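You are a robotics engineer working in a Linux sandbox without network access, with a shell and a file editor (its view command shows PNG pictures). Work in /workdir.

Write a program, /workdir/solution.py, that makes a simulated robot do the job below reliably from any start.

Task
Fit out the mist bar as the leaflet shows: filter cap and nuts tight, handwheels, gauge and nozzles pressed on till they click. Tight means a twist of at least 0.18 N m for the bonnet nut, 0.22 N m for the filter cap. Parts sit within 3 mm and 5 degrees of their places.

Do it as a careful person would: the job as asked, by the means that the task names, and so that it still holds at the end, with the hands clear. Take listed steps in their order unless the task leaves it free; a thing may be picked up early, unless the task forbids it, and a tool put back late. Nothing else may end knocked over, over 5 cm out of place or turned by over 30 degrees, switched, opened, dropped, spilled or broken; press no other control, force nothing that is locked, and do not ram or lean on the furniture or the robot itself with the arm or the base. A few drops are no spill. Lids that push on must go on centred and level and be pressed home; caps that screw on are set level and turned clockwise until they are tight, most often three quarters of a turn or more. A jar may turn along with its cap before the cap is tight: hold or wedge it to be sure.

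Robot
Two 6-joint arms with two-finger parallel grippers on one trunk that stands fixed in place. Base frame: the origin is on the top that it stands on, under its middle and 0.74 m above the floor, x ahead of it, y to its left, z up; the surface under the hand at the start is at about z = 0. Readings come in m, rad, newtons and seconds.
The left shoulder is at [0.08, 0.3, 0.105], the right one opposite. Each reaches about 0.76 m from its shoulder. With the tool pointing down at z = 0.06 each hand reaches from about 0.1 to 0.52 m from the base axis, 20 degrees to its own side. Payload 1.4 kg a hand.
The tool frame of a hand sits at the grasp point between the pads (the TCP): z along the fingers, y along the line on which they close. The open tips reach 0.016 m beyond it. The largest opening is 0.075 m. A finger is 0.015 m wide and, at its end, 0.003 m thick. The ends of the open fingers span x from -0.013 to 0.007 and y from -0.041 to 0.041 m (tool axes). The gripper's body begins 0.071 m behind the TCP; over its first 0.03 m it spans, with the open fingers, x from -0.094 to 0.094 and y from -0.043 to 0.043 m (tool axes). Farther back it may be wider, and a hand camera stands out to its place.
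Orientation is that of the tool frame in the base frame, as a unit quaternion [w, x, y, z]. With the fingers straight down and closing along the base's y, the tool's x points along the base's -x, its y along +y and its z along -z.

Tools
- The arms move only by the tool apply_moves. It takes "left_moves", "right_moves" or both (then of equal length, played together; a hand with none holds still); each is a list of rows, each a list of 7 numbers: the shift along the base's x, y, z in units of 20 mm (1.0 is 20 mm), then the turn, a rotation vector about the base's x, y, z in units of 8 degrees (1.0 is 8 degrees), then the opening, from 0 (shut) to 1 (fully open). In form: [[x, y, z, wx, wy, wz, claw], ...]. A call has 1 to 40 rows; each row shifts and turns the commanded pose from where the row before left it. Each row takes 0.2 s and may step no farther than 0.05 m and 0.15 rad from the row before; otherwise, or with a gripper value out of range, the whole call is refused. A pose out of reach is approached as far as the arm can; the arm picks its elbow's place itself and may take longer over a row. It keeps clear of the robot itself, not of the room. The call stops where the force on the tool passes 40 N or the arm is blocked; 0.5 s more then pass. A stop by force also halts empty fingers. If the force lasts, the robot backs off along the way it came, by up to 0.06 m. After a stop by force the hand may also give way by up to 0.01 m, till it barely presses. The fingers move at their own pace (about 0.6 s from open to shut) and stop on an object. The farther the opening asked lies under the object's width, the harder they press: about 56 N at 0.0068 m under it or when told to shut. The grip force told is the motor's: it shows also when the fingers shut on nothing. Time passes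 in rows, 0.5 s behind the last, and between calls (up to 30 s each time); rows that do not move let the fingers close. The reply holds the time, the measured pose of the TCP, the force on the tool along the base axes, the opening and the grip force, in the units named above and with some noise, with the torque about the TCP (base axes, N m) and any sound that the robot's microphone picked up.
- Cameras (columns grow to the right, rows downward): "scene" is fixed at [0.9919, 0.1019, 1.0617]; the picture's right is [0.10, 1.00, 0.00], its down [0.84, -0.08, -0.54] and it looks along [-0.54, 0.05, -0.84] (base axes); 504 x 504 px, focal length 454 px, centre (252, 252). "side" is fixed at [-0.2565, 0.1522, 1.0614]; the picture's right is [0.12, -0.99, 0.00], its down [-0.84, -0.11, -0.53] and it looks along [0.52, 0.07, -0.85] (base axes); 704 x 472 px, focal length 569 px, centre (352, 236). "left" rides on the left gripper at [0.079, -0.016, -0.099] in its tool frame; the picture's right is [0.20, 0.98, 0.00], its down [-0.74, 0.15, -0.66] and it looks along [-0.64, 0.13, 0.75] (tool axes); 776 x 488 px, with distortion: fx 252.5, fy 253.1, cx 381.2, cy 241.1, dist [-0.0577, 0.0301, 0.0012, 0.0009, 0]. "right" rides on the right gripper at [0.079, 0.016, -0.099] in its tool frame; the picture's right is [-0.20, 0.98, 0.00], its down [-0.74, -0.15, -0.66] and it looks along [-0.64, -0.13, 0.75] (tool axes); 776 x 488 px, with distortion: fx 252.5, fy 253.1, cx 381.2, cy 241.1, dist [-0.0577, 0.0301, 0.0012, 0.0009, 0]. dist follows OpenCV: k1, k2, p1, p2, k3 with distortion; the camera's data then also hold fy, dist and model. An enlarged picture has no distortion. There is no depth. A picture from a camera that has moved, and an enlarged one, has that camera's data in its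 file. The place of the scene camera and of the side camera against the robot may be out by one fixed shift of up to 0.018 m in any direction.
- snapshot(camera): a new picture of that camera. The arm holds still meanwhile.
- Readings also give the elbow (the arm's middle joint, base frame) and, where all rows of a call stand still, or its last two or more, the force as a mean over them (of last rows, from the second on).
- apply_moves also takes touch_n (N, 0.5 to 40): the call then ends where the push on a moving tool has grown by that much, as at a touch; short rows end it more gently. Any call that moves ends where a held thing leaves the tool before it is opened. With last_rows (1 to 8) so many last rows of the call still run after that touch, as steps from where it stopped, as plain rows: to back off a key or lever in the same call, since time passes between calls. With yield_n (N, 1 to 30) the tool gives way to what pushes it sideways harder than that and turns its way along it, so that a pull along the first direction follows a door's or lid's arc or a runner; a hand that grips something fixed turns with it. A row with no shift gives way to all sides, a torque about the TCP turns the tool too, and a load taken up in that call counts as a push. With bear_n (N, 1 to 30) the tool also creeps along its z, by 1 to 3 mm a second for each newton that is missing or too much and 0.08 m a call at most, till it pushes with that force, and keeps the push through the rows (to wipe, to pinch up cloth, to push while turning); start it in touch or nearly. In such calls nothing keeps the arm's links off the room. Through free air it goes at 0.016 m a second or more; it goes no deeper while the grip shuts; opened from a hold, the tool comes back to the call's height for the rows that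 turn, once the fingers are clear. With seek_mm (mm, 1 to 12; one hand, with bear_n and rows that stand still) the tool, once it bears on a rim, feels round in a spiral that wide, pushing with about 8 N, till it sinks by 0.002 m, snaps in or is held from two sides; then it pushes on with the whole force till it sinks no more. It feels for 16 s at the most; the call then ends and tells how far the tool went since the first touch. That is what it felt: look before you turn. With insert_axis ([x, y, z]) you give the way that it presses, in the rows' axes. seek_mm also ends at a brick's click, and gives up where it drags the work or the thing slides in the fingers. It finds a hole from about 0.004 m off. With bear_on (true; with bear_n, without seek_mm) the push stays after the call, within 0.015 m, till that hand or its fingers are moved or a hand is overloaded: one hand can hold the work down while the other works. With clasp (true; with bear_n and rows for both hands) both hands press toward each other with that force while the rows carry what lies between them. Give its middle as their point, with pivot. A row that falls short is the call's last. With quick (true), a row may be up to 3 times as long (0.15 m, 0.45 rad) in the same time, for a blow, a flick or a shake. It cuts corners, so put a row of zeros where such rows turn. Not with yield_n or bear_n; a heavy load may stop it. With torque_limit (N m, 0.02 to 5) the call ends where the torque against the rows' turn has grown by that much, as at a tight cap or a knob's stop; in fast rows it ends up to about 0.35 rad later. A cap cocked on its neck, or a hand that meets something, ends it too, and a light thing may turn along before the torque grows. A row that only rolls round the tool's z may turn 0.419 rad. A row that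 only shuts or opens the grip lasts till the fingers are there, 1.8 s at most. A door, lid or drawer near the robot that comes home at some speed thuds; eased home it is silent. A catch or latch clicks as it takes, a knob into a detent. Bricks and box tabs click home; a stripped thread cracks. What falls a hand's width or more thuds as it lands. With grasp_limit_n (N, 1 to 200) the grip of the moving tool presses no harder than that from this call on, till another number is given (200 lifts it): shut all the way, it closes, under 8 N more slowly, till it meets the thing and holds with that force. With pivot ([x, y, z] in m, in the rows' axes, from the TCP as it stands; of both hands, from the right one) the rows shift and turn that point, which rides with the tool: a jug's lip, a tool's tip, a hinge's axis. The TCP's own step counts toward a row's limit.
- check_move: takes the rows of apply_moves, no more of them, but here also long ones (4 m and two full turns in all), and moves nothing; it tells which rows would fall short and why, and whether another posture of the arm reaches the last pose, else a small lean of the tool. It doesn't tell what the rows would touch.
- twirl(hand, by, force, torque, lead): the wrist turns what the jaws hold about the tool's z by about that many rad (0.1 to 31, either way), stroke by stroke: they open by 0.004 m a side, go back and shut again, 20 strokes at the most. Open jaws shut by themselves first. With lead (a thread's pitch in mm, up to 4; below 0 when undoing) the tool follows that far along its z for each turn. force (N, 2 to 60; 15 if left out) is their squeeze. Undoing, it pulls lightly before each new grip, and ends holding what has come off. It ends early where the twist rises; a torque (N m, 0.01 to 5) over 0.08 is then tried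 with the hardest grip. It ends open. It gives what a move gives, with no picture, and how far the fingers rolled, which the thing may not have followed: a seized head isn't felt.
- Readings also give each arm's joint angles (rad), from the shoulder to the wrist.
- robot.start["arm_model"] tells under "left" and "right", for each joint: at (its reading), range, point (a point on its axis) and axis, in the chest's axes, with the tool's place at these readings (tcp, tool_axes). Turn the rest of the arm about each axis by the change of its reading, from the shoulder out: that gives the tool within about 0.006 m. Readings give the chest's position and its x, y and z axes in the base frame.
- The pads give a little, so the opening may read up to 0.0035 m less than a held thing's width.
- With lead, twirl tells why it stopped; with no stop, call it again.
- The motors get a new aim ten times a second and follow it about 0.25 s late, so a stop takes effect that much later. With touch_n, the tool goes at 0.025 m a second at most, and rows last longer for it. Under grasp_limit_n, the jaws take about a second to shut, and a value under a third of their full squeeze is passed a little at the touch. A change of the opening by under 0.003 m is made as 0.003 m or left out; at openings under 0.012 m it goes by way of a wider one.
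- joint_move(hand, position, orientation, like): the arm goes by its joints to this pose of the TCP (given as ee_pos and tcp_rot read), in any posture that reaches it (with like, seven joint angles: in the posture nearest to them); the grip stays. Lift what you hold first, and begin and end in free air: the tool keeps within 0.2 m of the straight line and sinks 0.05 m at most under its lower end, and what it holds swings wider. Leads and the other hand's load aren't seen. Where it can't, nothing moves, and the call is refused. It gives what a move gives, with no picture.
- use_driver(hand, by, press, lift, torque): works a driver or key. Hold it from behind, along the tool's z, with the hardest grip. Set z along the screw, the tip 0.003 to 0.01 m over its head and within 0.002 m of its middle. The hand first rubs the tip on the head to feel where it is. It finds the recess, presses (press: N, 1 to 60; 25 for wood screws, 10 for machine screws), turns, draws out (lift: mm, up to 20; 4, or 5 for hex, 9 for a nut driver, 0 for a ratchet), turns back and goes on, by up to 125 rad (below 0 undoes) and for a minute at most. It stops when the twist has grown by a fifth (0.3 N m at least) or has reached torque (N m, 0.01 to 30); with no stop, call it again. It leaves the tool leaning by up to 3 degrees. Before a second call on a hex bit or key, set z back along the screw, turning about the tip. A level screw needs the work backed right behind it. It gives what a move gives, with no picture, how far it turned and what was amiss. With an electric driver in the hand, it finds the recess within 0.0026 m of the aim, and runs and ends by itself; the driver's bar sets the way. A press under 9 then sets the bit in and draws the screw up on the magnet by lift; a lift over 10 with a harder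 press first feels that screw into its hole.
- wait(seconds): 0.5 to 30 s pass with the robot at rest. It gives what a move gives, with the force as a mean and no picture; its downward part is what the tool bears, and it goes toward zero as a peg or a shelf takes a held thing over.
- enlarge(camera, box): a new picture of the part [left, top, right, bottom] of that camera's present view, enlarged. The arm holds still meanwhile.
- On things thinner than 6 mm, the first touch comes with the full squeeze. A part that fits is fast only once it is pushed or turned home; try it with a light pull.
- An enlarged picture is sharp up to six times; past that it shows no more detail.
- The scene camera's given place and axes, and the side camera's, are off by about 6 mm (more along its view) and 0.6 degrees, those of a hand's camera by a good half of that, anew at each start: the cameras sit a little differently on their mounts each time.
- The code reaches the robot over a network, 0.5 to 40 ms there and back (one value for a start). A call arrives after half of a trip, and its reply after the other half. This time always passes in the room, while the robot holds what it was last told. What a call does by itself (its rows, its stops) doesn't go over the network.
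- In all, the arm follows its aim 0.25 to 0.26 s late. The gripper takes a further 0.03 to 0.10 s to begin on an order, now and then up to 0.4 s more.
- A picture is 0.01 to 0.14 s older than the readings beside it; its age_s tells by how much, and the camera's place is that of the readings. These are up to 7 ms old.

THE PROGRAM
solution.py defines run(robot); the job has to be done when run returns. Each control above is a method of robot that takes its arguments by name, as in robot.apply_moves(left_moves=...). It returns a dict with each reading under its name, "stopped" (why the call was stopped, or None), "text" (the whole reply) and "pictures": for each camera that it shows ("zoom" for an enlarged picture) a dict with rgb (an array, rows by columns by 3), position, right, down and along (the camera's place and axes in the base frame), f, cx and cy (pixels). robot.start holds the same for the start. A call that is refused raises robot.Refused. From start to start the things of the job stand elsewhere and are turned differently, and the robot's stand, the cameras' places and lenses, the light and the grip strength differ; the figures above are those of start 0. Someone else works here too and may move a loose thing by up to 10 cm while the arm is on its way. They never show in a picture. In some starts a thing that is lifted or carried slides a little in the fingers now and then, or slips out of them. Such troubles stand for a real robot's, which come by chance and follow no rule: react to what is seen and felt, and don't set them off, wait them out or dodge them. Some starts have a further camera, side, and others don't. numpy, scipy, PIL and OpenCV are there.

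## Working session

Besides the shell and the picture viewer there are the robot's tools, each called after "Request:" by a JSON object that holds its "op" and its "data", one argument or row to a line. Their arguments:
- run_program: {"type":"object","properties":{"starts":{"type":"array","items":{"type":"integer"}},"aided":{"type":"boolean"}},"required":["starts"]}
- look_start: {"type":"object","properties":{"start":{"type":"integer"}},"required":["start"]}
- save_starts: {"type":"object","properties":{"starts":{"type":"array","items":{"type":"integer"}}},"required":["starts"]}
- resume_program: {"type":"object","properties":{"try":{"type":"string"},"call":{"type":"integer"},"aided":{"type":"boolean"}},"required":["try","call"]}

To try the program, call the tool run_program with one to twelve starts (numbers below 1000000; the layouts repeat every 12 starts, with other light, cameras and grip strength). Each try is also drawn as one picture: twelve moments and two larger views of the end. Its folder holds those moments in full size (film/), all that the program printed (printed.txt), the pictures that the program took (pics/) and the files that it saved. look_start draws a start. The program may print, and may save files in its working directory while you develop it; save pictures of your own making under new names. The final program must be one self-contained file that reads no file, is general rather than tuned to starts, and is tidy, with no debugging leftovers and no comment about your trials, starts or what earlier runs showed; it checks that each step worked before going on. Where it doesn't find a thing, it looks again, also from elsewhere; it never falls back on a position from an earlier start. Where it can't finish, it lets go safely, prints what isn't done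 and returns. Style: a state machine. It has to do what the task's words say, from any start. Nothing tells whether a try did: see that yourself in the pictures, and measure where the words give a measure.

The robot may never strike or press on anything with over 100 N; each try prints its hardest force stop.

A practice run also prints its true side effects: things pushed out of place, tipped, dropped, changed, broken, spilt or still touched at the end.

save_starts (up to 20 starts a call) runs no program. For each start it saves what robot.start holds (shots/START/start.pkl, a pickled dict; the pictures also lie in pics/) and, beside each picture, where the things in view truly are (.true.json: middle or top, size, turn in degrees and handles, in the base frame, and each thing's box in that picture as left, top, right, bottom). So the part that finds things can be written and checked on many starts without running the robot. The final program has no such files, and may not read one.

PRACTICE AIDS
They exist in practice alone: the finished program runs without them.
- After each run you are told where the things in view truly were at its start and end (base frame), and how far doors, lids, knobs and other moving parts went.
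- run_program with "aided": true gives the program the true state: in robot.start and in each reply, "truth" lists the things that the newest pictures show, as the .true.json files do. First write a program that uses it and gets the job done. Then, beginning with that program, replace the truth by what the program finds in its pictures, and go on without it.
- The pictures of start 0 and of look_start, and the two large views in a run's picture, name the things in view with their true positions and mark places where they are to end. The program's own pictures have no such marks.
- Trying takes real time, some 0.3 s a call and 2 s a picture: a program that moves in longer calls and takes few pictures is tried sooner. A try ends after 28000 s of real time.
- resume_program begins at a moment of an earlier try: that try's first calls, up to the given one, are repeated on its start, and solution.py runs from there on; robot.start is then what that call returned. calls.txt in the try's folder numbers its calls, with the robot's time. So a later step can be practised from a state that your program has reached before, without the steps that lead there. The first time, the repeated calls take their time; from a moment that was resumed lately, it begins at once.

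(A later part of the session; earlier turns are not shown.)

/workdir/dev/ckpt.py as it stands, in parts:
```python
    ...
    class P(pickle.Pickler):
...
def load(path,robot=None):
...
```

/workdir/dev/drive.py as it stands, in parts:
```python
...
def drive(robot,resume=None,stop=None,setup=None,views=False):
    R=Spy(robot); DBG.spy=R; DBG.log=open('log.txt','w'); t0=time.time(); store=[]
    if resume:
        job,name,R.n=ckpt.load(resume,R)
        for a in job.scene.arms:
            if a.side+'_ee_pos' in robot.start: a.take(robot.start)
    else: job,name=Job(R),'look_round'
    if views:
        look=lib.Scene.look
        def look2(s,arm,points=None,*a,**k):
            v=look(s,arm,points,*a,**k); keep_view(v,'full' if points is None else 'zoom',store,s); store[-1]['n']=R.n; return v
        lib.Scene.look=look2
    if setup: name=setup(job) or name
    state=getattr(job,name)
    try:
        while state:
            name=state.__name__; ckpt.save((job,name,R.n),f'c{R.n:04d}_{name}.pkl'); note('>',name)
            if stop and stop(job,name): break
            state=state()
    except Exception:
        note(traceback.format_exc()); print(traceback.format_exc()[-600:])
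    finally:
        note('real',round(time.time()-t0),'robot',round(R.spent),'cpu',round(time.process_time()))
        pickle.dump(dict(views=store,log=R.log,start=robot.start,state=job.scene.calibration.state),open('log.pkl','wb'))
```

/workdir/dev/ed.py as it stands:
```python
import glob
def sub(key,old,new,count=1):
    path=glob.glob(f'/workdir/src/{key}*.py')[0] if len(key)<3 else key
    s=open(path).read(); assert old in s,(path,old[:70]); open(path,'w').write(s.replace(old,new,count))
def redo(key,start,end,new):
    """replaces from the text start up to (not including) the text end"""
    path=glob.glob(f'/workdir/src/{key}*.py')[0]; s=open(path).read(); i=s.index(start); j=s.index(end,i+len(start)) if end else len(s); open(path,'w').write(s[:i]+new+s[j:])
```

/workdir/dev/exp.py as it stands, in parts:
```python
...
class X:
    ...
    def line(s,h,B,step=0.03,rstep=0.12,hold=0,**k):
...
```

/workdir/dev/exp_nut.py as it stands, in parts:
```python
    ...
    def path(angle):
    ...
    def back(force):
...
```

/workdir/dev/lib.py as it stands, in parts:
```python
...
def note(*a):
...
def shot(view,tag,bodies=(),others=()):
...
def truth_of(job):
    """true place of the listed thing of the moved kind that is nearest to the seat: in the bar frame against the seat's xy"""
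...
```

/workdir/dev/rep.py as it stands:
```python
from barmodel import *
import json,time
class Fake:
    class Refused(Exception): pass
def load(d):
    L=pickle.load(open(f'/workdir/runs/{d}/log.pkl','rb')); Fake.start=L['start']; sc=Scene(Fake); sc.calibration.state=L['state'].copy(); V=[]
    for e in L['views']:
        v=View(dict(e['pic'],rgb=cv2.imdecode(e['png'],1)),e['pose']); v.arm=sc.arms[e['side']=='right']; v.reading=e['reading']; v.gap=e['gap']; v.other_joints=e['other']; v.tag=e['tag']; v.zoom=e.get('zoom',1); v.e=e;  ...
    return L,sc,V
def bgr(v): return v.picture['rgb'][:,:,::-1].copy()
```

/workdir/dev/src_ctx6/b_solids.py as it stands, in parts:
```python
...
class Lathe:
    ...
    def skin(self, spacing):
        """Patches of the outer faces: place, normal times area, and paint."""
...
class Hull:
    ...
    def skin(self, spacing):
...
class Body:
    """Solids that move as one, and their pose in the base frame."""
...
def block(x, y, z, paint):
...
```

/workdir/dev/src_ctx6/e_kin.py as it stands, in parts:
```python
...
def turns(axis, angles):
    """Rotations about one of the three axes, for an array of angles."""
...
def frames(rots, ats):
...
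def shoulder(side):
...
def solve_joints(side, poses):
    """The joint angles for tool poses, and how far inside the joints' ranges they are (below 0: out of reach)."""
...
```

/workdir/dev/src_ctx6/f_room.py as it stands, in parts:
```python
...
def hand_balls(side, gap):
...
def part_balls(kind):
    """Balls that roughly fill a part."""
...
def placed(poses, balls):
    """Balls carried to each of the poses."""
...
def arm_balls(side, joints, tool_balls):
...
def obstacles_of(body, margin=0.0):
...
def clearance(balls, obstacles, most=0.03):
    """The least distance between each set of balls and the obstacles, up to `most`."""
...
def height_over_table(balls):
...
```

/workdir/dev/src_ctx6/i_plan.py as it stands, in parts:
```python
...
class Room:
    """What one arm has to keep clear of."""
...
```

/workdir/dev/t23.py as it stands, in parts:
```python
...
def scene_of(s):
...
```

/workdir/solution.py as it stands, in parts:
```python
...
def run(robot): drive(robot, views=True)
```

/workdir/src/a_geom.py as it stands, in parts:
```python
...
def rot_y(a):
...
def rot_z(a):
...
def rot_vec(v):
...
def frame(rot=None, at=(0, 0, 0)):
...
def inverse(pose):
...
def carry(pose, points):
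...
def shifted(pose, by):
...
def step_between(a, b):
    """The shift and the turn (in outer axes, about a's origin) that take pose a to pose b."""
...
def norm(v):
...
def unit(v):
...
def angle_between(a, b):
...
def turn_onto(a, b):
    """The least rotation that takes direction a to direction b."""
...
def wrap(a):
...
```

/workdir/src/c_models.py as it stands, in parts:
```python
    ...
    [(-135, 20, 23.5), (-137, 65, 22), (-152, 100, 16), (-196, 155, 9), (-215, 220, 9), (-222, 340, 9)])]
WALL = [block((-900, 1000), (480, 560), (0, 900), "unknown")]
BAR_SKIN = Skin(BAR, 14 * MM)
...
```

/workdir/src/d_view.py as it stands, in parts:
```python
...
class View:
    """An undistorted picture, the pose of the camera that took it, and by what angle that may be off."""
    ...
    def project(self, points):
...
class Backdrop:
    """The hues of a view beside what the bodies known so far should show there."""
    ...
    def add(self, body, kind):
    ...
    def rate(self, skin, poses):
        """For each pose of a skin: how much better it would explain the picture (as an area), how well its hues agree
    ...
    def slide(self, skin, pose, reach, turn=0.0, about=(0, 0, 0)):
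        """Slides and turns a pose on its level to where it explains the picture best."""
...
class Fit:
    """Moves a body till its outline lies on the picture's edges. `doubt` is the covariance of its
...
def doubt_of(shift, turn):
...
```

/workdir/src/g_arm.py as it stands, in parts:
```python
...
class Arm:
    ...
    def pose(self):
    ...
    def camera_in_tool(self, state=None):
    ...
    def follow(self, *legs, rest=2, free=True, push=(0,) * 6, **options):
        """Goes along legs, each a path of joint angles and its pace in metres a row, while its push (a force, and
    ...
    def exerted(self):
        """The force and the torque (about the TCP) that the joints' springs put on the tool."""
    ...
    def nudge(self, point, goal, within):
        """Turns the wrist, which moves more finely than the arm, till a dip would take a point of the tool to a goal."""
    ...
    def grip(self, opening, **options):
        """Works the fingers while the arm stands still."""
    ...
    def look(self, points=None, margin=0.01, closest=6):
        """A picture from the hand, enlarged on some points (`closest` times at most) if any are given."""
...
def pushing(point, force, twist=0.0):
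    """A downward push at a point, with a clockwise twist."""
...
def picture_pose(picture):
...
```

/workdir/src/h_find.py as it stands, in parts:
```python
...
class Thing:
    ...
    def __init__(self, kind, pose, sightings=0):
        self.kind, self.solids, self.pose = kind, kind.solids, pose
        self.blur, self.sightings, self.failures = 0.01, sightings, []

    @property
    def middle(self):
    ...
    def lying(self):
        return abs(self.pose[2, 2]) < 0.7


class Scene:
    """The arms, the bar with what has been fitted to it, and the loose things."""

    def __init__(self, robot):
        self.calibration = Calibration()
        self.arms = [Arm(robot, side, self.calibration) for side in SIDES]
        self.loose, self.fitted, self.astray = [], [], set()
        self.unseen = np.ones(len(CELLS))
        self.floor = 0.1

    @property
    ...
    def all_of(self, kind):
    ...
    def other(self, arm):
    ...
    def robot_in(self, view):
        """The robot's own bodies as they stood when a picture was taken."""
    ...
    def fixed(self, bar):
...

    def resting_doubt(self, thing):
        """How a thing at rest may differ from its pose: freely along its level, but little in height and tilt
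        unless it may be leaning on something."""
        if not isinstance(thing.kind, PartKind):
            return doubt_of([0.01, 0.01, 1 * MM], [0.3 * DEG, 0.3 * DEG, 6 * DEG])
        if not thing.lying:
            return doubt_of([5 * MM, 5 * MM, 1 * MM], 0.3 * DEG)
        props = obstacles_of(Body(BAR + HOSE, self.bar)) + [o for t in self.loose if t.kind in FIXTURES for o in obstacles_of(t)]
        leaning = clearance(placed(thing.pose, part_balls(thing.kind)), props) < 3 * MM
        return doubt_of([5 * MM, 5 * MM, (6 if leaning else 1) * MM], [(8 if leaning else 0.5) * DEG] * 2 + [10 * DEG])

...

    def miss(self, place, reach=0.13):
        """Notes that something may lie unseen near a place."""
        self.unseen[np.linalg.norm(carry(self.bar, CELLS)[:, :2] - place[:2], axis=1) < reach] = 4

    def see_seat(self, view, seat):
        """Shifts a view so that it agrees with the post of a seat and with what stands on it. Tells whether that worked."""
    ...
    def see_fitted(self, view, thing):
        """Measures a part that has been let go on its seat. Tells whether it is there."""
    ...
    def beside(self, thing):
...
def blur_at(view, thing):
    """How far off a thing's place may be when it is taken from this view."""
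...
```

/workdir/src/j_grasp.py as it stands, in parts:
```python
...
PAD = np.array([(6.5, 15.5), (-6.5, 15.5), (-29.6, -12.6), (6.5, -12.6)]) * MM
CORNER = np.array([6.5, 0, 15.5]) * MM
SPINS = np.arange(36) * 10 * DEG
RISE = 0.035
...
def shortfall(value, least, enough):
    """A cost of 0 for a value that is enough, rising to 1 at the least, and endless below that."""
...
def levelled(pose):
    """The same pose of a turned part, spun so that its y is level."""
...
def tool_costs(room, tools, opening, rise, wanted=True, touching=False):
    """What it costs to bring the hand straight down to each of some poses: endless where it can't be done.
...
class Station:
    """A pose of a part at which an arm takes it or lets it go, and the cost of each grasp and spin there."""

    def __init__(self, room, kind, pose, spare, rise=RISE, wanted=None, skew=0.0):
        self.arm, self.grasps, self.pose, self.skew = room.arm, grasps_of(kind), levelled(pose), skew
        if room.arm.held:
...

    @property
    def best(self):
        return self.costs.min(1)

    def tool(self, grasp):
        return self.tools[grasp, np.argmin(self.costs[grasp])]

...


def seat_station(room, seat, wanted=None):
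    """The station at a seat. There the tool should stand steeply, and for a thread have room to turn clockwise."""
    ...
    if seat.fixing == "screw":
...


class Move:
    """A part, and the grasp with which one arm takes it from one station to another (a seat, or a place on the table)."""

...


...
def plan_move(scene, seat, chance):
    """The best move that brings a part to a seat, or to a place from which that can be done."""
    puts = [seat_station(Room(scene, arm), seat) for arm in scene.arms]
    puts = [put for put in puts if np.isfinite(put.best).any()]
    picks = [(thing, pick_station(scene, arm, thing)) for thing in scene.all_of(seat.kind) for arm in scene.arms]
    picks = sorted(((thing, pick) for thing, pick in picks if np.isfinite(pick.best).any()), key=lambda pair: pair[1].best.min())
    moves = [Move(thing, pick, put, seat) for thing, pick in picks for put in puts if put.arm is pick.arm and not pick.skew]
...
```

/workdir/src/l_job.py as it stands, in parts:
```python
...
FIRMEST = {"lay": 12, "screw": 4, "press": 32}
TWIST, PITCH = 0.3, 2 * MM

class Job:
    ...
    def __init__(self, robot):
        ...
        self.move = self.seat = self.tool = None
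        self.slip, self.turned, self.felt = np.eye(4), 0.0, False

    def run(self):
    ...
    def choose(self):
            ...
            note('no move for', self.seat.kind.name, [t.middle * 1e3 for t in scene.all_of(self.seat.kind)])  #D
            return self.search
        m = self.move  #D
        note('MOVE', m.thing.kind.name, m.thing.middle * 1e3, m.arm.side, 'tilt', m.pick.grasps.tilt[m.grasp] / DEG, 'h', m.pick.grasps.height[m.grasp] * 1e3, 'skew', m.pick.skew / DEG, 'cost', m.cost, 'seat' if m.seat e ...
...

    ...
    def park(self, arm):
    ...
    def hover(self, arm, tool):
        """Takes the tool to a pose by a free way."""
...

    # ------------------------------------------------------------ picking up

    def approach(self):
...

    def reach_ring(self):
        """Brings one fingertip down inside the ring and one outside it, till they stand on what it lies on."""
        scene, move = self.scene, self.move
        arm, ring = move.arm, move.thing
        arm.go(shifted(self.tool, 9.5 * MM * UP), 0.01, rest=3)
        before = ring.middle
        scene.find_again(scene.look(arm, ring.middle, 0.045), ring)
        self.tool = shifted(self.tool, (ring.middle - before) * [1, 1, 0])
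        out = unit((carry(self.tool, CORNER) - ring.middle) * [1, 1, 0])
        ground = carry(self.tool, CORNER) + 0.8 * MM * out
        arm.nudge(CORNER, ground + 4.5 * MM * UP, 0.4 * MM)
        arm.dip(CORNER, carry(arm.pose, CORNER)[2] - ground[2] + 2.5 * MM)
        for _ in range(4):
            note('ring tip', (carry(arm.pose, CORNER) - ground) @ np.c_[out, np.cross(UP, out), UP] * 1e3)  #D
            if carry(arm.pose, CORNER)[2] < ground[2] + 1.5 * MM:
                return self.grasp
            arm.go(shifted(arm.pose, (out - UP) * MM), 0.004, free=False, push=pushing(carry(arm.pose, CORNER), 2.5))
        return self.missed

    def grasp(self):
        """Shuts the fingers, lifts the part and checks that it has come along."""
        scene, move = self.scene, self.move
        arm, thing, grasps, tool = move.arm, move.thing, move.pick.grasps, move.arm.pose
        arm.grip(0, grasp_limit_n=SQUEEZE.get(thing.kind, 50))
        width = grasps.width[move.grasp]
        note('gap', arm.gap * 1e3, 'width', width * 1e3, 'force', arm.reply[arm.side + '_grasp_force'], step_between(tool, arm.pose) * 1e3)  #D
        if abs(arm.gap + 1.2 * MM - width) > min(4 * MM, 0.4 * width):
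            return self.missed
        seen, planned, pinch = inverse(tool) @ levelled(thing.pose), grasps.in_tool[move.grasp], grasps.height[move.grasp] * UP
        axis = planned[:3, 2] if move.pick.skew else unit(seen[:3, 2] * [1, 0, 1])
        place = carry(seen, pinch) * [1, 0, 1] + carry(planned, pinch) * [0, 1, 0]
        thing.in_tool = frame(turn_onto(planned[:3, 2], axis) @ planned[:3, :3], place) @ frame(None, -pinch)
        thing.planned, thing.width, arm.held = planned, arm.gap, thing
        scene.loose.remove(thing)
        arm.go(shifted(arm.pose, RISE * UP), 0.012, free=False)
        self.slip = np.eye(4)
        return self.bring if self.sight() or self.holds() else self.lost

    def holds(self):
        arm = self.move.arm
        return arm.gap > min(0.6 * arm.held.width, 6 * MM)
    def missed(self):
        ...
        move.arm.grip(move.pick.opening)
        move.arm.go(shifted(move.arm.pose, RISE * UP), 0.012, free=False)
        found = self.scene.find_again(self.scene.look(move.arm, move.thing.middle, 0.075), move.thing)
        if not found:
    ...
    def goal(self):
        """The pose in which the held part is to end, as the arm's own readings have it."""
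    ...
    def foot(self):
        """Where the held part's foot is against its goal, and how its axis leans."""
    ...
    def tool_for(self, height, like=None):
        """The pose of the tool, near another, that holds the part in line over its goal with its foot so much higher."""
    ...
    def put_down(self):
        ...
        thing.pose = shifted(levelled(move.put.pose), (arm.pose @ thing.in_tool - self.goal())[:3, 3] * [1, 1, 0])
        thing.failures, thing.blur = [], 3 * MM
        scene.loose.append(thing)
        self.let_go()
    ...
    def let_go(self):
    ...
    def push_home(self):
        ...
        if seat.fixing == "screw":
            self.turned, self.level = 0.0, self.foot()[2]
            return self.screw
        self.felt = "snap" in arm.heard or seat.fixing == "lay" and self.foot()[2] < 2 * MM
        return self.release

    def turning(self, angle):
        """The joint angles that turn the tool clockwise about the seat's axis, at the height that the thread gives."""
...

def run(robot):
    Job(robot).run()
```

```bash
cd /workdir; cat > dev/t43.py <<'E'
from t23 import *
for s in range(12):
    sc=scene_of(s); out=[]
    for t in sc.loose:
        if t.kind is LEAFLET: continue
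        r=[norm((t.middle-shoulder(sd))[:2]) for sd in SIDES]
        if min(r)>.6 or min(r)<.17:
            d=unit((t.middle-shoulder(list(SIDES)[np.argmin(r)]))*[1,1,0])
            ax=t.pose[:3,2] if t.lying else t.pose[:3,0]
            out.append(f"{t.kind.name.split()[0 if 'rack' in t.kind.name else -1][:5]} {'lr'[np.argmin(r)]}{min(r):.3f}"+(f" a{math.degrees(math.atan2(np.cross(d,ax)[2],d@ax)):.0f}" if t.lying or t.kind in RACKS else ''))
    print(s,'|'.join(out))
# reach of the shut fingertip (point 0,0,14) at height z, for elevation e and roll; hand must clear table by 3 mm
hand=hand_balls('left',0.0)
for z in (.005,.015,.022,.034,.052):
  for gap in (0.,.025):
    hand=hand_balls('left',gap); line=[]
    for roll in (0,30,45,60,90,120,135,150,180):
        best=(0,0)
        for sgn in (1,-1):
          for e in np.arange(0,60,2):
            rot=rot_y(math.pi/2+e*DEG)@rot_z(math.pi*0+sgn*roll*DEG)
            rs=np.arange(.62,.83,.002); P=frames(np.repeat(rot[None],len(rs),0),np.c_[.06+rs,np.full(len(rs),.3),np.full(len(rs),z)]-rot@[0,0,.014])
            b=placed(P[0],hand); low=(b[:,2]-b[:,3])[hand[:,2]<.01].min()
            if low<.003: continue
            q,ins=solve_joints('left',P); ok=ins>.02
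            if ok.any() and height_over_table(arm_balls('left',q[ok][-1],hand)[len(hand):])>.003: best=max(best,(rs[ok].max(),e))
        line.append(f'{roll}:{best[0]:.3f}@{best[1]}')
    print(z,gap,' '.join(line))
E
cd dev; python t43.py
```

```text
0 gauge l0.708|cap l0.630|nut l0.116|ring l0.689
1 handw l0.164|handw l0.093|nut l0.106|cartr l0.131
2 nozzl l0.169 a-23|nut l0.099|handw l0.155|cartr l0.096|ring l0.739 a-113|ring l0.727
3 nozzl r0.693 a-150|nut r0.624|handw r0.141|nut r0.141|handw r0.162
4 nozzl r0.635 a-140|cartr r0.146|nut r0.144
5 big r0.647 a-37|nozzl r0.630 a-104|nozzl r0.683 a175|cartr r0.763
6 nozzl r0.149 a53|cartr r0.625|handw r0.142
7 cap l0.699|nut l0.166|nut l0.113|cartr l0.096|cartr r0.160|ring l0.715 a-128|ring l0.697
8 nozzl r0.665 a31|nut r0.129|handw r0.645|cartr r0.634|nozzl r0.612 a129|gauge l0.609
9 cartr l0.145
10 big r0.667 a-35|cartr r0.698|cartr r0.648|cap l0.158
11 handw r0.110|handw r0.163|cap r0.165|cartr r0.738|handw l0.124|cartr r0.611
0.005 0.0 0:0.656@48 30:0.662@48 45:0.676@46 60:0.706@40 90:0.756@28 120:0.000@0 135:0.000@0 150:0.000@0 180:0.000@0
0.005 0.025 0:0.656@48 30:0.000@0 45:0.000@0 60:0.000@0 90:0.000@0 120:0.000@0 135:0.000@0 150:0.000@0 180:0.000@0
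0.015 0.0 0:0.696@38 30:0.722@32 45:0.750@24 60:0.766@18 90:0.766@22 120:0.000@0 135:0.000@0 150:0.000@0 180:0.000@0
0.015 0.025 0:0.696@38 30:0.722@32 45:0.732@30 60:0.724@34 90:0.744@32 120:0.000@0 135:0.000@0 150:0.000@0 180:0.000@0
0.022 0.0 0:0.702@36 30:0.734@28 45:0.754@22 60:0.772@14 90:0.772@18 120:0.000@0 135:0.000@0 150:0.000@0 180:0.000@0
0.022 0.025 0:0.702@36 30:0.734@28 45:0.754@22 60:0.766@18 90:0.770@20 120:0.000@0 135:0.000@0 150:0.000@0 180:0.000@0
0.034 0.0 0:0.722@30 30:0.744@24 45:0.766@16 60:0.780@8 90:0.780@12 120:0.000@0 135:0.000@0 150:0.000@0 180:0.000@0
0.034 0.025 0:0.722@30 30:0.744@24 45:0.766@16 60:0.778@10 90:0.780@12 120:0.000@0 135:0.000@0 150:0.000@0 180:0.000@0
0.052 0.0 0:0.738@24 30:0.764@16 45:0.780@8 60:0.784@4 90:0.784@6 120:0.000@0 135:0.000@0 150:0.000@0 180:0.000@0
0.052 0.025 0:0.738@24 30:0.764@16 45:0.780@8 60:0.784@4 90:0.784@6 120:0.000@0 135:0.000@0 150:0.000@0 180:0.000@0
```

```bash
cd /workdir
ls shots | head -30 | tr '\n' ' '; ls shots/6 shots/6/pics; cat > dev/t44.py <<'E'
from t23 import *
import json
ims=[]
for s in (6,2,5,7):
    sc=scene_of(s); st=pickle.load(open(f'/workdir/shots/{s}/start.pkl','rb')); p=st['pictures']['scene']
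    im=p['rgb'][:,:,::-1].copy(); v=View(p,picture_pose(p)); 
    for x in (-.9,-.8,-.7,.8,.9,1.0):
        px,d=v.project(carry(sc.bar,[(x,-.4,0),(x,.35,0)])); 
        if (d>0).all(): cv2.line(im,tuple(map(int,px[0])),tuple(map(int,px[1])),(0,0,255),1)
    print(s,[np.round(carry(inverse(sc.bar),shoulder(sd))[:2],2) for sd in SIDES]); ims.append(im)
cv2.imwrite('/workdir/v/m.png',np.vstack([np.hstack(ims[:2]),np.hstack(ims[2:])]))
E
cd dev; python t44.py
```

```text
0 1 10 11 2 3 4 5 6 7 8 9 shots/6:
pics
start.pkl

shots/6/pics:
000_left.json
000_left.png
000_left.true.json
000_right.json
000_right.png
000_right.true.json
000_scene.json
000_scene.png
000_scene.true.json
000_side.json
000_side.png
000_side.true.json
6 [array([-0.49, -0.31]), array([ 0.11, -0.29])]
2 [array([ 0.25, -0.32]), array([0.67, 0.11])]
5 [array([-0.57,  0.1 ]), array([-0.14, -0.32])]
7 [array([ 0.25, -0.32]), array([0.68, 0.11])]
```

View /workdir/v/m.png

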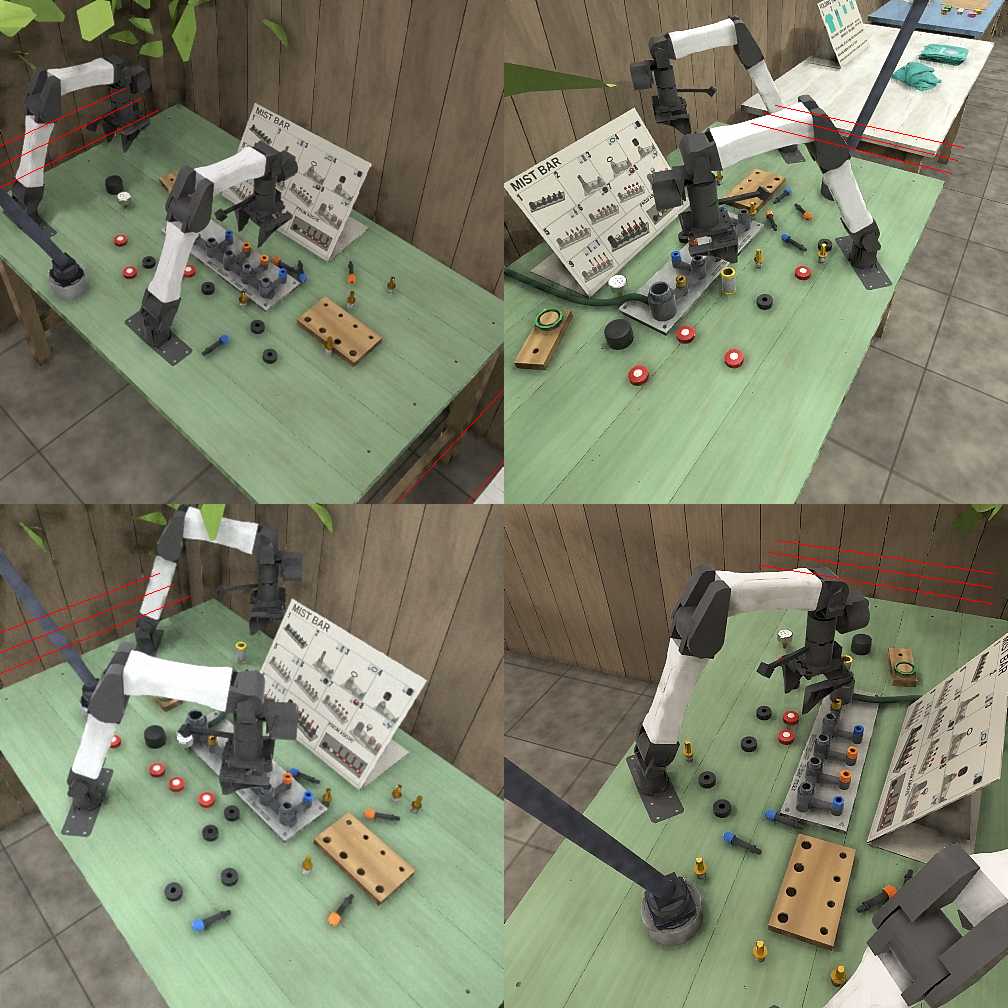

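```bash
cd /workdir; cp -r src dev/src_ctx7; cd dev; cat > e1.py <<'E'
from ed import *
sub('c','WALL = [block((-900, 1000), (480, 560), (0, 900), "unknown")]','WALL = [block((-900, 1000), (480, 560), (0, 900), "unknown"), block((-900, -765), (-900, 560), (0, 900), "unknown")]')
# --- finder
sub('h','''        self.blur, self.sightings, self.failures = 0.01, sightings, []
''','''        self.blur, self.sightings, self.failures = 0.01, sightings, []
        self.level, self.drawn = self.middle[2], np.zeros(3)
''')
sub('h','''        return abs(self.pose[2, 2]) < 0.7
''','''        return abs(self.pose[2, 2]) < 0.7

    @property
    def askew(self):
        return min(angle_between(self.pose[2, :3], [math.sqrt(1 - rest[2, 2] ** 2), 0, rest[2, 2]]) for rest in self.kind.rests) > 5 * DEG
''')
redo('h','    @property\n    def askew','\n\nclass Scene','''    @property
    def askew(self):
        tilts = np.arccos(np.clip([pose[2, 2] for pose in (self.pose, *self.kind.rests)], -1, 1))
        return np.abs(tilts[1:] - tilts[0]).min() > 5 * DEG
''')
redo('h','    def resting_doubt','    def miss(','''    def resting_doubt(self, thing, near):
        """How a thing at rest may differ from its pose: freely along its level, but little in height and tilt
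        unless it may be leaning on something."""
        if not isinstance(thing.kind, PartKind):
            return doubt_of([0.01, 0.01, 1 * MM], [0.3 * DEG, 0.3 * DEG, 6 * DEG])
        props = obstacles_of(Body(BAR + HOSE, self.bar)) + [o for t in self.loose if t.kind in FIXTURES for o in obstacles_of(t)]
        if thing.askew or thing.lying and clearance(placed(thing.pose, part_balls(thing.kind)), props) < 3 * MM:
            return doubt_of([5 * MM, 5 * MM, 6 * MM], [8 * DEG, 8 * DEG, 10 * DEG])
        return doubt_of([5 * MM, 5 * MM, (1.6 if near else 0.8) * MM], [0.4 * DEG, 0.4 * DEG, (10 if thing.lying else 0.4) * DEG])

    def measure(self, view, thing, others):
        """Fits a resting thing to a view."""
        sight = thing.middle - view.pose[:3, 3]
        far = norm(sight)
        settled = shifted(thing.pose, sight * (thing.level - thing.middle[2]) / min(sight[2], -0.5 * far))
        fit = Fit(view, Body(thing.solids, settled), others, self.resting_doubt(thing, far < 0.25), 2 * MM + 3 * far / view.f, thing.pose)
        sound = fit.match > 0.4 and fit.points > 6
        if sound:
            thing.pose, thing.blur = fit.pose, blur_at(view, thing)
        return fit.match * sound

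    def find_again(self, view, thing):
        """Measures a thing from near, about where it is expected, level or else propped up. Tells whether it is there."""
        kind, before = thing.kind, (thing.pose, thing.blur)
        others = self.robot_in(view) + self.fixed(self.bar) + self.beside(thing)
        backdrop, best = Backdrop(view, others), (0.95, *before)

        def propped():
            middle = frame(None, carry(before[0], kind.middle))
            poses = [middle @ frame(rot_vec(tilt * rot_z(spin)[0])) @ inverse(middle) @ before[0] for tilt in (0.2, 0.4) for spin in SPINS[::4]]
            poses = np.array([backdrop.slide(kind.skin, pose, 0.01, 0, kind.middle) for pose in poses])
            return poses[np.argmax(backdrop.rate(kind.skin, poses)[0])]

        for reach in (0, 0.012, None):
            thing.pose = propped() if reach is None else backdrop.slide(kind.skin, before[0], reach, 6 * DEG * thing.lying * (reach > 0), kind.middle)
            match = self.measure(view, thing, others) and self.measure(view, thing, others)
            _, (agree,), (seen,) = backdrop.rate(kind.skin, thing.pose[None])
            note('again', kind.name, reach, match, agree, (thing.pose - before[0])[:3, 3] * 1e3)  #D
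            score = (max(match, 0.3) + agree - 0.25 * (reach is None)) * (seen > 0.3)
            best = max(best, (score, thing.pose, thing.blur), key=lambda found: found[0])
            if best[0] > (1.3 if reach == 0 else 1.1):
                break
        _, thing.pose, thing.blur = best
        thing.sightings += best[0] > 0.95
        return best[0] > 0.95

''')
# --- planner
redo('j','def seat_station','class Move:','''def sight_costs(room, tools, seat):
    """What it costs that the hand's camera sees the post of a seat from low down, or past other things."""
    post = carry(room.scene.bar @ seat.pose, (min(seat.entry, 0.06) - 5 * MM - seat.home) * UP)
    way = (tools @ room.arm.camera_in_tool())[..., :3, 3] - post
    out = np.linalg.norm(way[..., :2], axis=-1)
    points = post + way[..., None, :] * np.minimum(np.arange(0.036, 0.12, 0.008) / out[..., None], 1)[..., None]
    hidden = 0.5 - clearance(np.concatenate([points, np.zeros(points.shape[:-1] + (1,))], -1), room.things, 6 * MM) / 0.012
    return 4 * np.clip(hidden, 0, 1) + 4 * np.clip((45 * DEG - np.arctan2(way[..., 2], out)) / (25 * DEG), 0, 1) * (seat.kind is not RING)


def seat_station(room, seat, wanted=None):
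    """The station at a seat. There the tool should stand steeply, see well, and for a thread have room to turn clockwise."""
    lowest = seat.entry + 2 * MM if seat.kind is RING else seat.home
    pose = shifted(room.scene.bar @ seat.pose, (lowest - seat.home) * UP)
    station = Station(room, seat.kind, pose, 0.012 if seat.fixing == "screw" else 0.008, seat.over - lowest + 0.012, wanted)
    station.costs += 2.5 * station.grasps.tilt[:, None] ** 2
    if seat.fixing == "screw":
        ahead = np.cumprod([np.roll(station.costs < 9, step, 1) for step in range(13)], 0)
        station.costs = station.costs + 5 * shortfall((ahead.sum(0) - 1) * SPINS[1], 25 * DEG, 120 * DEG)
    live = np.isfinite(station.costs)
    if live.any():
        station.costs[live] += sight_costs(room, frame(None, (seat.entry + 5 * MM - lowest) * UP) @ station.tools[live], seat)
    return station


''')
sub('j','''    puts = [seat_station(Room(scene, arm), seat) for arm in scene.arms]
''','''    on_it = [thing for thing in scene.all_of(seat.kind) if norm((thing.middle - (scene.bar @ seat.pose)[:3, 3])[:2]) < 0.03]
    puts = [seat_station(Room(scene, arm, on_it), seat) for arm in scene.arms]
''')
sub('j','''for thing in scene.all_of(seat.kind) for arm in scene.arms]
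''','''for thing in on_it or scene.all_of(seat.kind) for arm in scene.arms]
''')
open('/workdir/src/j_grasp.py','a').write('''

class Draw:
    """How the shut fingertips, laid flat on a part that is too far to grasp or on the rack that bears it, draw it nearer."""

    def __init__(self, scene, thing):
        self.thing, self.arm = thing, min(scene.arms, key=lambda arm: norm(thing.middle - shoulder(arm.side)))
        self.rack = next((rack for rack in scene.all_of(SMALL_RACK) if norm(carry(rack.pose @ PEG.pose, PEG_STEP * UP) - thing.middle) < 0.015), None)
        inward = unit((shoulder(self.arm.side) - thing.middle) * [1, 1, 0])
        top = np.r_[thing.middle[:2], carry(thing.pose, thing.kind.skin.points)[:, 2].max()]
        if self.rack:
            self.force, self.way, tips = 6, inward * min(0.024, 0.044 - norm(self.rack.drawn)), [top - inward * out for out in (0.008, 0, -0.006)]
        elif thing.lying or thing.kind is RING:
            self.force, self.way, tips = 2, inward * 0.07, [top * [1, 1, 0.5] - inward * out for out in (0.02, 0.012, 0.004, -0.004, -0.012)]
        else:
            self.force, self.way, tips = 1, inward * 0.06, [top - inward * out for out in (0.002, -0.002)]
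        heading = rot_z(math.atan2(-inward[1], -inward[0]))
        rots = [heading @ rot_y((90 + slope) * DEG) @ rot_z(roll * DEG) for slope in range(10, 48, 3) for roll in (-90, 90)]
        tools = np.array([[frame(rot, tip - rot @ FLAT_TIP * [1, 1, 1] + 2 * MM * UP) for rot in rots] for tip in tips])
        room = Room(scene, self.arm, [thing])
        costs = sum(tool_costs(room, frame(None, self.way * part) @ tools, 0, 0.025, touching=True) for part in (0, 0.5, 1))
        costs += 1.5 * np.arange(len(tips))[:, None] + 3 * (tools[..., 2, 2] + 0.45) ** 2
        self.cost, self.tool = costs.min() + np.inf * (norm(self.way) < 5 * MM) if norm(self.way) < 5 * MM else costs.min(), tools.reshape(-1, 4, 4)[np.argmin(costs)]
''')
sub('j','''        self.cost, self.tool = costs.min() + np.inf * (norm(self.way) < 5 * MM) if norm(self.way) < 5 * MM else costs.min(), tools.reshape(-1, 4, 4)[np.argmin(costs)]
''','''        self.tool, self.possible = tools.reshape(-1, 4, 4)[np.argmin(costs)], np.isfinite(costs).any() and self.way @ inward > 5 * MM
''')
sub('j','tip - rot @ FLAT_TIP * [1, 1, 1] + 2 * MM * UP','tip - rot @ TIP + 4 * MM * UP')
sub('j','CORNER = np.array([6.5, 0, 15.5]) * MM\n','CORNER, TIP = np.array([6.5, 0, 15.5]) * MM, np.array([0, 0, 15.5]) * MM\n')
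# --- job
sub('l','TWIST, PITCH = 0.3, 2 * MM','PITCH, STROKE = 2 * MM, 30 * DEG')
sub('l','''        self.slip, self.turned, self.felt = np.eye(4), 0.0, False
''','''        self.slip, self.felt = np.eye(4), False
        self.level, self.turned, self.ahead, self.sweep, self.twists = 0.0, 0.0, 0.0, 0.0, []
''')
sub('l','''            return self.search
        m = self.move  #D''','''            return self.fetch
        m = self.move  #D''')
sub('l','''    # ------------------------------------------------------------ picking up
''','''    # ------------------------------------------------------------ drawing far things nearer

    def fetch(self):
        """Brings the shut fingers over a part that is out of their reach."""
        scene = self.scene
        for thing in sorted(scene.all_of(self.seat.kind), key=lambda thing: -thing.sightings):
            if thing.sightings and min(norm(thing.middle - shoulder(side)) for side in SIDES) > 0.6:
                self.move = draw = Draw(scene, thing)
                note('DRAW', thing.kind.name, thing.middle * 1e3, draw.possible, draw.way * 1e3, 'slope', math.asin(-draw.tool[2, 2]) / DEG, (carry(draw.tool, TIP) - thing.middle) * 1e3)  #D
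                if draw.possible and self.may("draw", 8):
                    self.park(scene.other(draw.arm))
                    draw.arm.grip(0, grasp_limit_n=20)
                    if self.hover(draw.arm, shifted(draw.tool, 0.025 * UP)):
                        return self.draw
        return self.search

    def draw(self):
        """Presses lightly on the part or its rack, draws it nearer, and looks how far it has come."""
        scene, draw = self.scene, self.move
        arm, thing, before = draw.arm, draw.thing, draw.thing.middle
        if not scene.find_again(scene.look(arm, before, 0.06), thing):
            return self.look_back
        if norm(thing.middle - before) > 0.012:
            return self.choose
        tool, before, pose = shifted(draw.tool, thing.middle - before), thing.middle, thing.pose
        arm.go(shifted(tool, 8 * MM * UP), 0.006, rest=3)
        arm.nudge(TIP, carry(tool, TIP), MM)
        arm.dip(TIP, carry(arm.pose, TIP)[2] - carry(tool, TIP)[2] + 8 * MM)
        note('on it', (carry(arm.pose, TIP) - before) * 1e3)  #D
        shot(scene.look(arm, before, 0.06), 'draw', [thing])  #D
        for way in (0, draw.way / 2, draw.way / 2):
            arm.go(shifted(arm.pose, way), 0.004, free=False, push=pushing(carry(arm.pose, TIP) + way, draw.force))
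            note('drawn', (carry(arm.pose, TIP) - before) * 1e3, arm.exerted()[:3])  #D
            shot(scene.look(arm, before, 0.06), 'draw', [thing])  #D
        came = (carry(arm.pose, TIP) - carry(tool, TIP)) * [1, 1, 0]
        arm.follow(free=False, rest=0)
        arm.go(shifted(arm.pose, 0.04 * UP), 0.008, free=False)
        view = scene.look(arm, before + came / 2, 0.09)
        for part in (1, 0.5, 0):
            thing.pose = shifted(pose, came * part)
            if scene.find_again(view, thing):
                note('came', (thing.middle - before) * 1e3, 'of', came * 1e3)  #D
                if draw.rack:
                    moved = (thing.middle - before) * [1, 1, 0]
                    draw.rack.pose, draw.rack.drawn = shifted(draw.rack.pose, moved), draw.rack.drawn + moved
                return self.choose
        scene.astray.add(thing.kind)
        return self.look_back

    # ------------------------------------------------------------ picking up
''')
redo('l','    def reach_ring','    def holds','''    def reach_ring(self):
        """Brings one fingertip down inside the ring and one outside it, till they stand on what it lies on."""
        scene, move = self.scene, self.move
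        arm, ring = move.arm, move.thing
        for aside in np.array([0.6, -0.4, 1.6]) * MM:
            arm.go(shifted(self.tool, 9.5 * MM * UP), 0.01, rest=3)
            before = ring.middle
            scene.find_again(scene.look(arm, ring.middle, 0.045), ring)
            self.tool = shifted(self.tool, ring.middle - before)
            out = unit((carry(self.tool, CORNER) - ring.middle) * [1, 1, 0])
            ground = carry(self.tool, CORNER) + aside * out
            arm.nudge(CORNER, ground + 4.5 * MM * UP, 0.4 * MM)
            arm.dip(CORNER, carry(arm.pose, CORNER)[2] - ground[2] + 3 * MM)
            note('ring tip', (carry(arm.pose, CORNER) - ground) @ np.c_[out, np.cross(UP, out), UP] * 1e3)  #D
            shot(scene.look(arm, ring.middle, 0.045), 'tip', [ring])  #D
            if carry(arm.pose, CORNER)[2] < ground[2] + 3.3 * MM:
                return self.grasp
        return self.missed

    def grasp(self):
        """Shuts the fingers, lifts the part and checks that it has come along."""
        scene, move = self.scene, self.move
        arm, thing, grasps, tool = move.arm, move.thing, move.pick.grasps, move.arm.pose
        arm.grip(0, grasp_limit_n=SQUEEZE.get(thing.kind, 55))
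        width = grasps.width[move.grasp]
        note('gap', arm.gap * 1e3, 'width', width * 1e3, 'force', arm.reply[arm.side + '_grasp_force'], step_between(tool, arm.pose) * 1e3)  #D
        if abs(arm.gap + 1.2 * MM - width) > min(4 * MM, 0.4 * width) + 0.012 * abs(move.pick.skew):
            return self.missed
        seen, planned, pinch = inverse(tool) @ levelled(thing.pose), grasps.in_tool[move.grasp], grasps.height[move.grasp] * UP
        axis = planned[:3, 2] if move.pick.skew else unit(seen[:3, 2] * [1, 0, 1])
        place = carry(seen, pinch) * [1, 0, 1] + carry(planned, pinch) * [0, 1, 0]
        thing.in_tool = frame(turn_onto(planned[:3, 2], axis) @ planned[:3, :3], place) @ frame(None, -pinch)
        thing.planned, thing.width, arm.held = planned, min(arm.gap, width), thing
        scene.loose.remove(thing)
        arm.go(shifted(arm.pose, RISE * UP), 0.012, free=False)
        self.slip = np.eye(4)
        if self.sight() or self.holds():
            return self.bring
        arm.held = None
        scene.loose.append(thing)
        return self.missed

''')
sub('l','''        move.arm.go(shifted(move.arm.pose, RISE * UP), 0.012, free=False)
        found''','''        move.arm.go(shifted(move.arm.pose, max((self.tool - move.arm.pose)[2, 3] + RISE, 0) * UP), 0.012, free=False)
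        found''')
sub('l','''        thing.failures, thing.blur = [], 3 * MM
''','''        thing.failures, thing.blur, thing.level = [], 3 * MM, thing.middle[2]
''')
sub('l','''            self.turned, self.level = 0.0, self.foot()[2]
            return self.screw
''','''            return self.start_thread
''')
redo('l','    def turning','\n\ndef run(robot)','''    def start_thread(self):
        """Finds how far the hand can turn about the seat's axis."""
        self.level, self.turned, self.twists = self.foot()[2], 0.0, []
        room, axis = Room(self.scene, self.move.arm), frame(None, self.goal()[:3, 3])
        tools = axis @ frames(turns(2, np.outer([-1, 1], SPINS[1:23])), np.zeros(3)) @ inverse(axis) @ self.tool_for(0)
        self.ahead, behind = SPINS[np.cumprod(tool_costs(room, tools, self.move.put.opening, self.level) < 9, 1).sum(1)]
        self.sweep = max(self.ahead + behind, 20 * DEG)
        note('thread', self.level * 1e3, 'ahead', self.ahead / DEG, 'sweep', self.sweep / DEG)  #D
        return self.screw

    def turn(self, angle, pace, **options):
        """Turns the tool clockwise about the seat's axis, at the height that the thread gives. Returns how far it went."""
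        arm, axis, before = self.move.arm, frame(None, self.goal()[:3, 3]), self.move.arm.pose
        tool = self.tool_for(max(self.level - PITCH * self.turned / (2 * math.pi), 0))
        angles = np.linspace(0, -angle, 2 + int(abs(angle) / (2 * DEG)))
        arm.follow((solve_joints(arm.side, axis @ frames(turns(2, angles), np.zeros(3)) @ inverse(axis) @ tool)[0], pace), **options)
        went = angle - wrap(angle + step_between(before, arm.pose)[5])
        self.ahead -= went
        return went

    def twist(self, angle):
        """Turns the gripped part, and returns by how much the twist then exceeds that of the free thread."""
        arm = self.move.arm
        went = self.turn(angle, 0.04, free=False, push=pushing(self.goal()[:3, 3], 3))
        self.turned += went
        self.twists.append(arm.wrench[5])
        note('twist', angle / DEG, 'went', went / DEG, 'sum', self.turned / DEG, self.foot() * 1e3, 'read', arm.wrench[5], arm.heard, truth_of(self))  #D
        return arm.wrench[5] - (np.median(self.twists[:-1]) if len(self.twists) > 3 else 0.05)

    def wind_back(self, angle):
        """Takes a new grip on the part, further back."""
        arm = self.move.arm
        arm.follow(free=False, rest=0)
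        arm.grip(self.move.put.opening)
        self.turn(-angle, FAST)
        arm.grip(0, grasp_limit_n=55)

    def screw(self):
        """One short stroke, clockwise."""
        if self.ahead < 15 * DEG:
            self.wind_back(self.sweep - self.ahead)
        if not self.holds() or self.turned > 12 * math.pi or not self.may("stroke", 400):
            self.felt = False
            return self.release
        return self.tighten if self.twist(min(self.ahead, STROKE)) > 0.2 else self.screw

    def tighten(self):
        """Checks with a fresh grip that the part is tight."""
        self.wind_back(max(25 * DEG - self.ahead, 0))
        self.felt = self.holds() and self.twist(18 * DEG) > 0.28
        return self.release if self.felt else self.screw

    def release(self):
        move = self.move
        move.thing.pose = shifted(self.scene.bar @ move.seat.pose, max(self.foot()[2], 0) * UP * (not self.felt))
        self.let_go()
        return self.inspect

    def inspect(self):
        """Looks whether the part sits at its home."""
        scene, move = self.scene, self.move
        seat, thing = move.seat, move.thing
        view = scene.look(move.arm, carry(self.goal(), [(0, 0, thing.kind.height), (0, 0, 0.02 - seat.home)]), 0.03, slip=self.slip)
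        scene.loose.append(thing)
        if scene.see_seat(view, seat):
            self.slip = view.slip
        scene.loose.remove(thing)
        seen = scene.see_fitted(view, thing)
        part = inverse(scene.bar @ seat.pose) @ thing.pose
        note('INSPECT', thing.kind.name, 'felt', self.felt, 'seen', seen, part[:3, 3] * 1e3, part[:2, 2] / DEG, truth_of(self))  #D
        in_line = norm(part[:2, 3]) < 4 * MM and norm(part[:2, 2]) < 9 * DEG
        if seat.kind is RING:
            return self.accept if seen and in_line and part[2, 3] < 0.012 else self.loosen
        doubted = seen and (part[2, 3] > 3 * MM or not in_line) and seat.fixing != "press" and self.may("doubt", 2)
        return self.accept if self.felt and not doubted else self.retake if in_line else self.loosen

    def accept(self):
        seat, thing = self.move.seat, self.move.thing
        note('FITTED', thing.kind.name)  #D
        thing.pose = seat.pose
        self.scene.fitted.append(thing)
        self.todo[0].remove(seat)
        return self.choose

    def retake(self):
        """Takes hold again of a part that stands on its seat but isn't home."""
        move = self.move
        arm, thing = move.arm, move.thing
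        if not self.may("retake", 4):
            self.scene.loose.append(thing)
            return self.give_up
        thing.in_tool = thing.planned
        arm.go(self.tool_for(max(thing.pose[2, 3] - move.seat.home, 0)), 0.008, rest=3)
        arm.grip(0, grasp_limit_n=SQUEEZE.get(thing.kind, 55))
        arm.held = thing
        return self.push_home if self.holds() else self.lost

    def loosen(self):
        """Counts a part that has missed its seat among the loose things again."""
        scene, thing = self.scene, self.move.thing
        note('LOOSEN')  #D
        thing.level, thing.failures = thing.middle[2], []
        scene.loose.append(thing)
        scene.astray.add(thing.kind)
        return self.choose if scene.find_again(scene.look(self.move.arm, thing.middle, 0.075, slip=self.slip), thing) else self.look_back
''')
E
python e1.py; sed -n 206,260p ../src/d_view.py; python -c "import lib"
```

```text
class Fit:
    """Moves a body till its outline lies on the picture's edges. `doubt` is the covariance of its
    pose beforehand (shift, then turn about its origin). Gives the pose, the share of the outline
    that was found (`match`) and what the picture alone tells about the pose (`knowledge`, an
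    information matrix, and `evidence`, its product with the step from the pose beforehand)."""

    def __init__(self, view, body, others, doubt, reach, guess=None):
        self.pose, self.match, self.points, self.knowledge = body.pose, 0.0, 0, np.zeros((6, 6))
        self.evidence = np.zeros(6)
        moving, firmness = Body(body.solids, body.pose if guess is None else guess), np.linalg.inv(doubt)
        outline = Outline(view, moving, others)
        if len(outline.index) < 8:
            return
        scale = view.f / np.median(view.project(outline.points)[1])
        pixels = max(reach * scale, 2.0)
        if pixels > 5:
            offset = outline.across @ outline.best_shift(view, pixels)
            self.solve(view, moving, body.pose, firmness, outline, offset, outline.weight, 2.0)
            pixels = max(pixels / 2.5, 4.0)
        for size in (pixels, pixels * 0.7, max(pixels * 0.4, 2.5), 2.5, 2.0):
            outline = Outline(view, moving, others)
            if len(outline.index) < 8:
                return
            offset, clear = outline.search(view, size)
            left = self.solve(view, moving, body.pose, firmness, outline, offset, clear * outline.weight, max(size / 3, 0.7))
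        good = clear * (np.abs(left) < max(1.2, 0.5 * MM * scale))
        self.pose, self.points = moving.pose, float(outline.weight @ good)
        self.match = self.points / outline.weight.sum()
        self.outline, self.left, self.clear = outline, left, clear

    def solve(self, view, moving, start, firmness, outline, offset, weight, spread):
        pixels, depth = view.project(outline.points)
        pull = np.c_[outline.across, -((pixels - view.centre) * outline.across).sum(1) / view.f]
        pull = pull * (view.f / depth)[:, None] @ view.pose[:3, :3].T
        slope = np.c_[pull, np.cross(outline.points - moving.pose[:3, 3], pull)]
        done, step = step_between(start, moving.pose), np.zeros(6)
        trust = weight / max(1.0, math.sqrt(weight.sum() / 20)) / max(spread, 0.15 * MM * view.f / np.median(depth)) ** 2
        for _ in range(5):
            robust = trust / (1 + ((offset - slope @ step) / spread) ** 2) ** 1.5
            self.knowledge = slope.T @ (slope * robust[:, None])
            step = np.linalg.solve(self.knowledge + firmness, slope.T @ (robust * offset) - firmness @ done)
        self.evidence = (self.knowledge + firmness) @ (done + step)
        moving.pose = stepped(moving.pose, step)
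        return offset - slope @ step


def doubt_of(shift, turn):
    return np.diag(np.r_[np.broadcast_to(shift, 3), np.broadcast_to(turn, 3)] ** 2)


def doubt_about(axes, body, shift, turn):
    """The doubt of a body's pose that may shift along the axes of some frame and turn about them."""
    rot = axes[:3, :3]
    spread = np.block([[rot, np.cross(rot.T, body[:3, 3] - axes[:3, 3]).T], [np.zeros((3, 3)), rot]])
    return spread @ doubt_of(shift, turn) @ spread.T
```

```bash
cd /workdir; python - <<'E'
import sys; sys.path.insert(0,'dev')
from ed import *
sub('/workdir/dev/drive.py',"            state=state()\n","""            try: state=state()
            except robot.Refused as e:
                note('REFUSED',str(e)[:300],traceback.format_exc()[-700:]); state=job.choose if job.may('refusal',4) else None
""")
E
cat > solution.py <<'E'
import sys; sys.path.insert(0,'/workdir/dev')
from drive import *
def stop(job,name):
    if name=='choose' and not hasattr(job,'cut'):
        job.cut=1; far={t.kind for t in job.scene.loose if min(norm((t.middle-shoulder(s))[:2]) for s in SIDES)>.67}
        if RING in far or CAP in far: far|={SCREEN,RING}
        note('far',[k.name for k in far])
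        job.todo=[[s for s in st if s.kind in far] for st in job.todo]
def run(robot): drive(robot,stop=stop)
E
```

```text
(no output)
```

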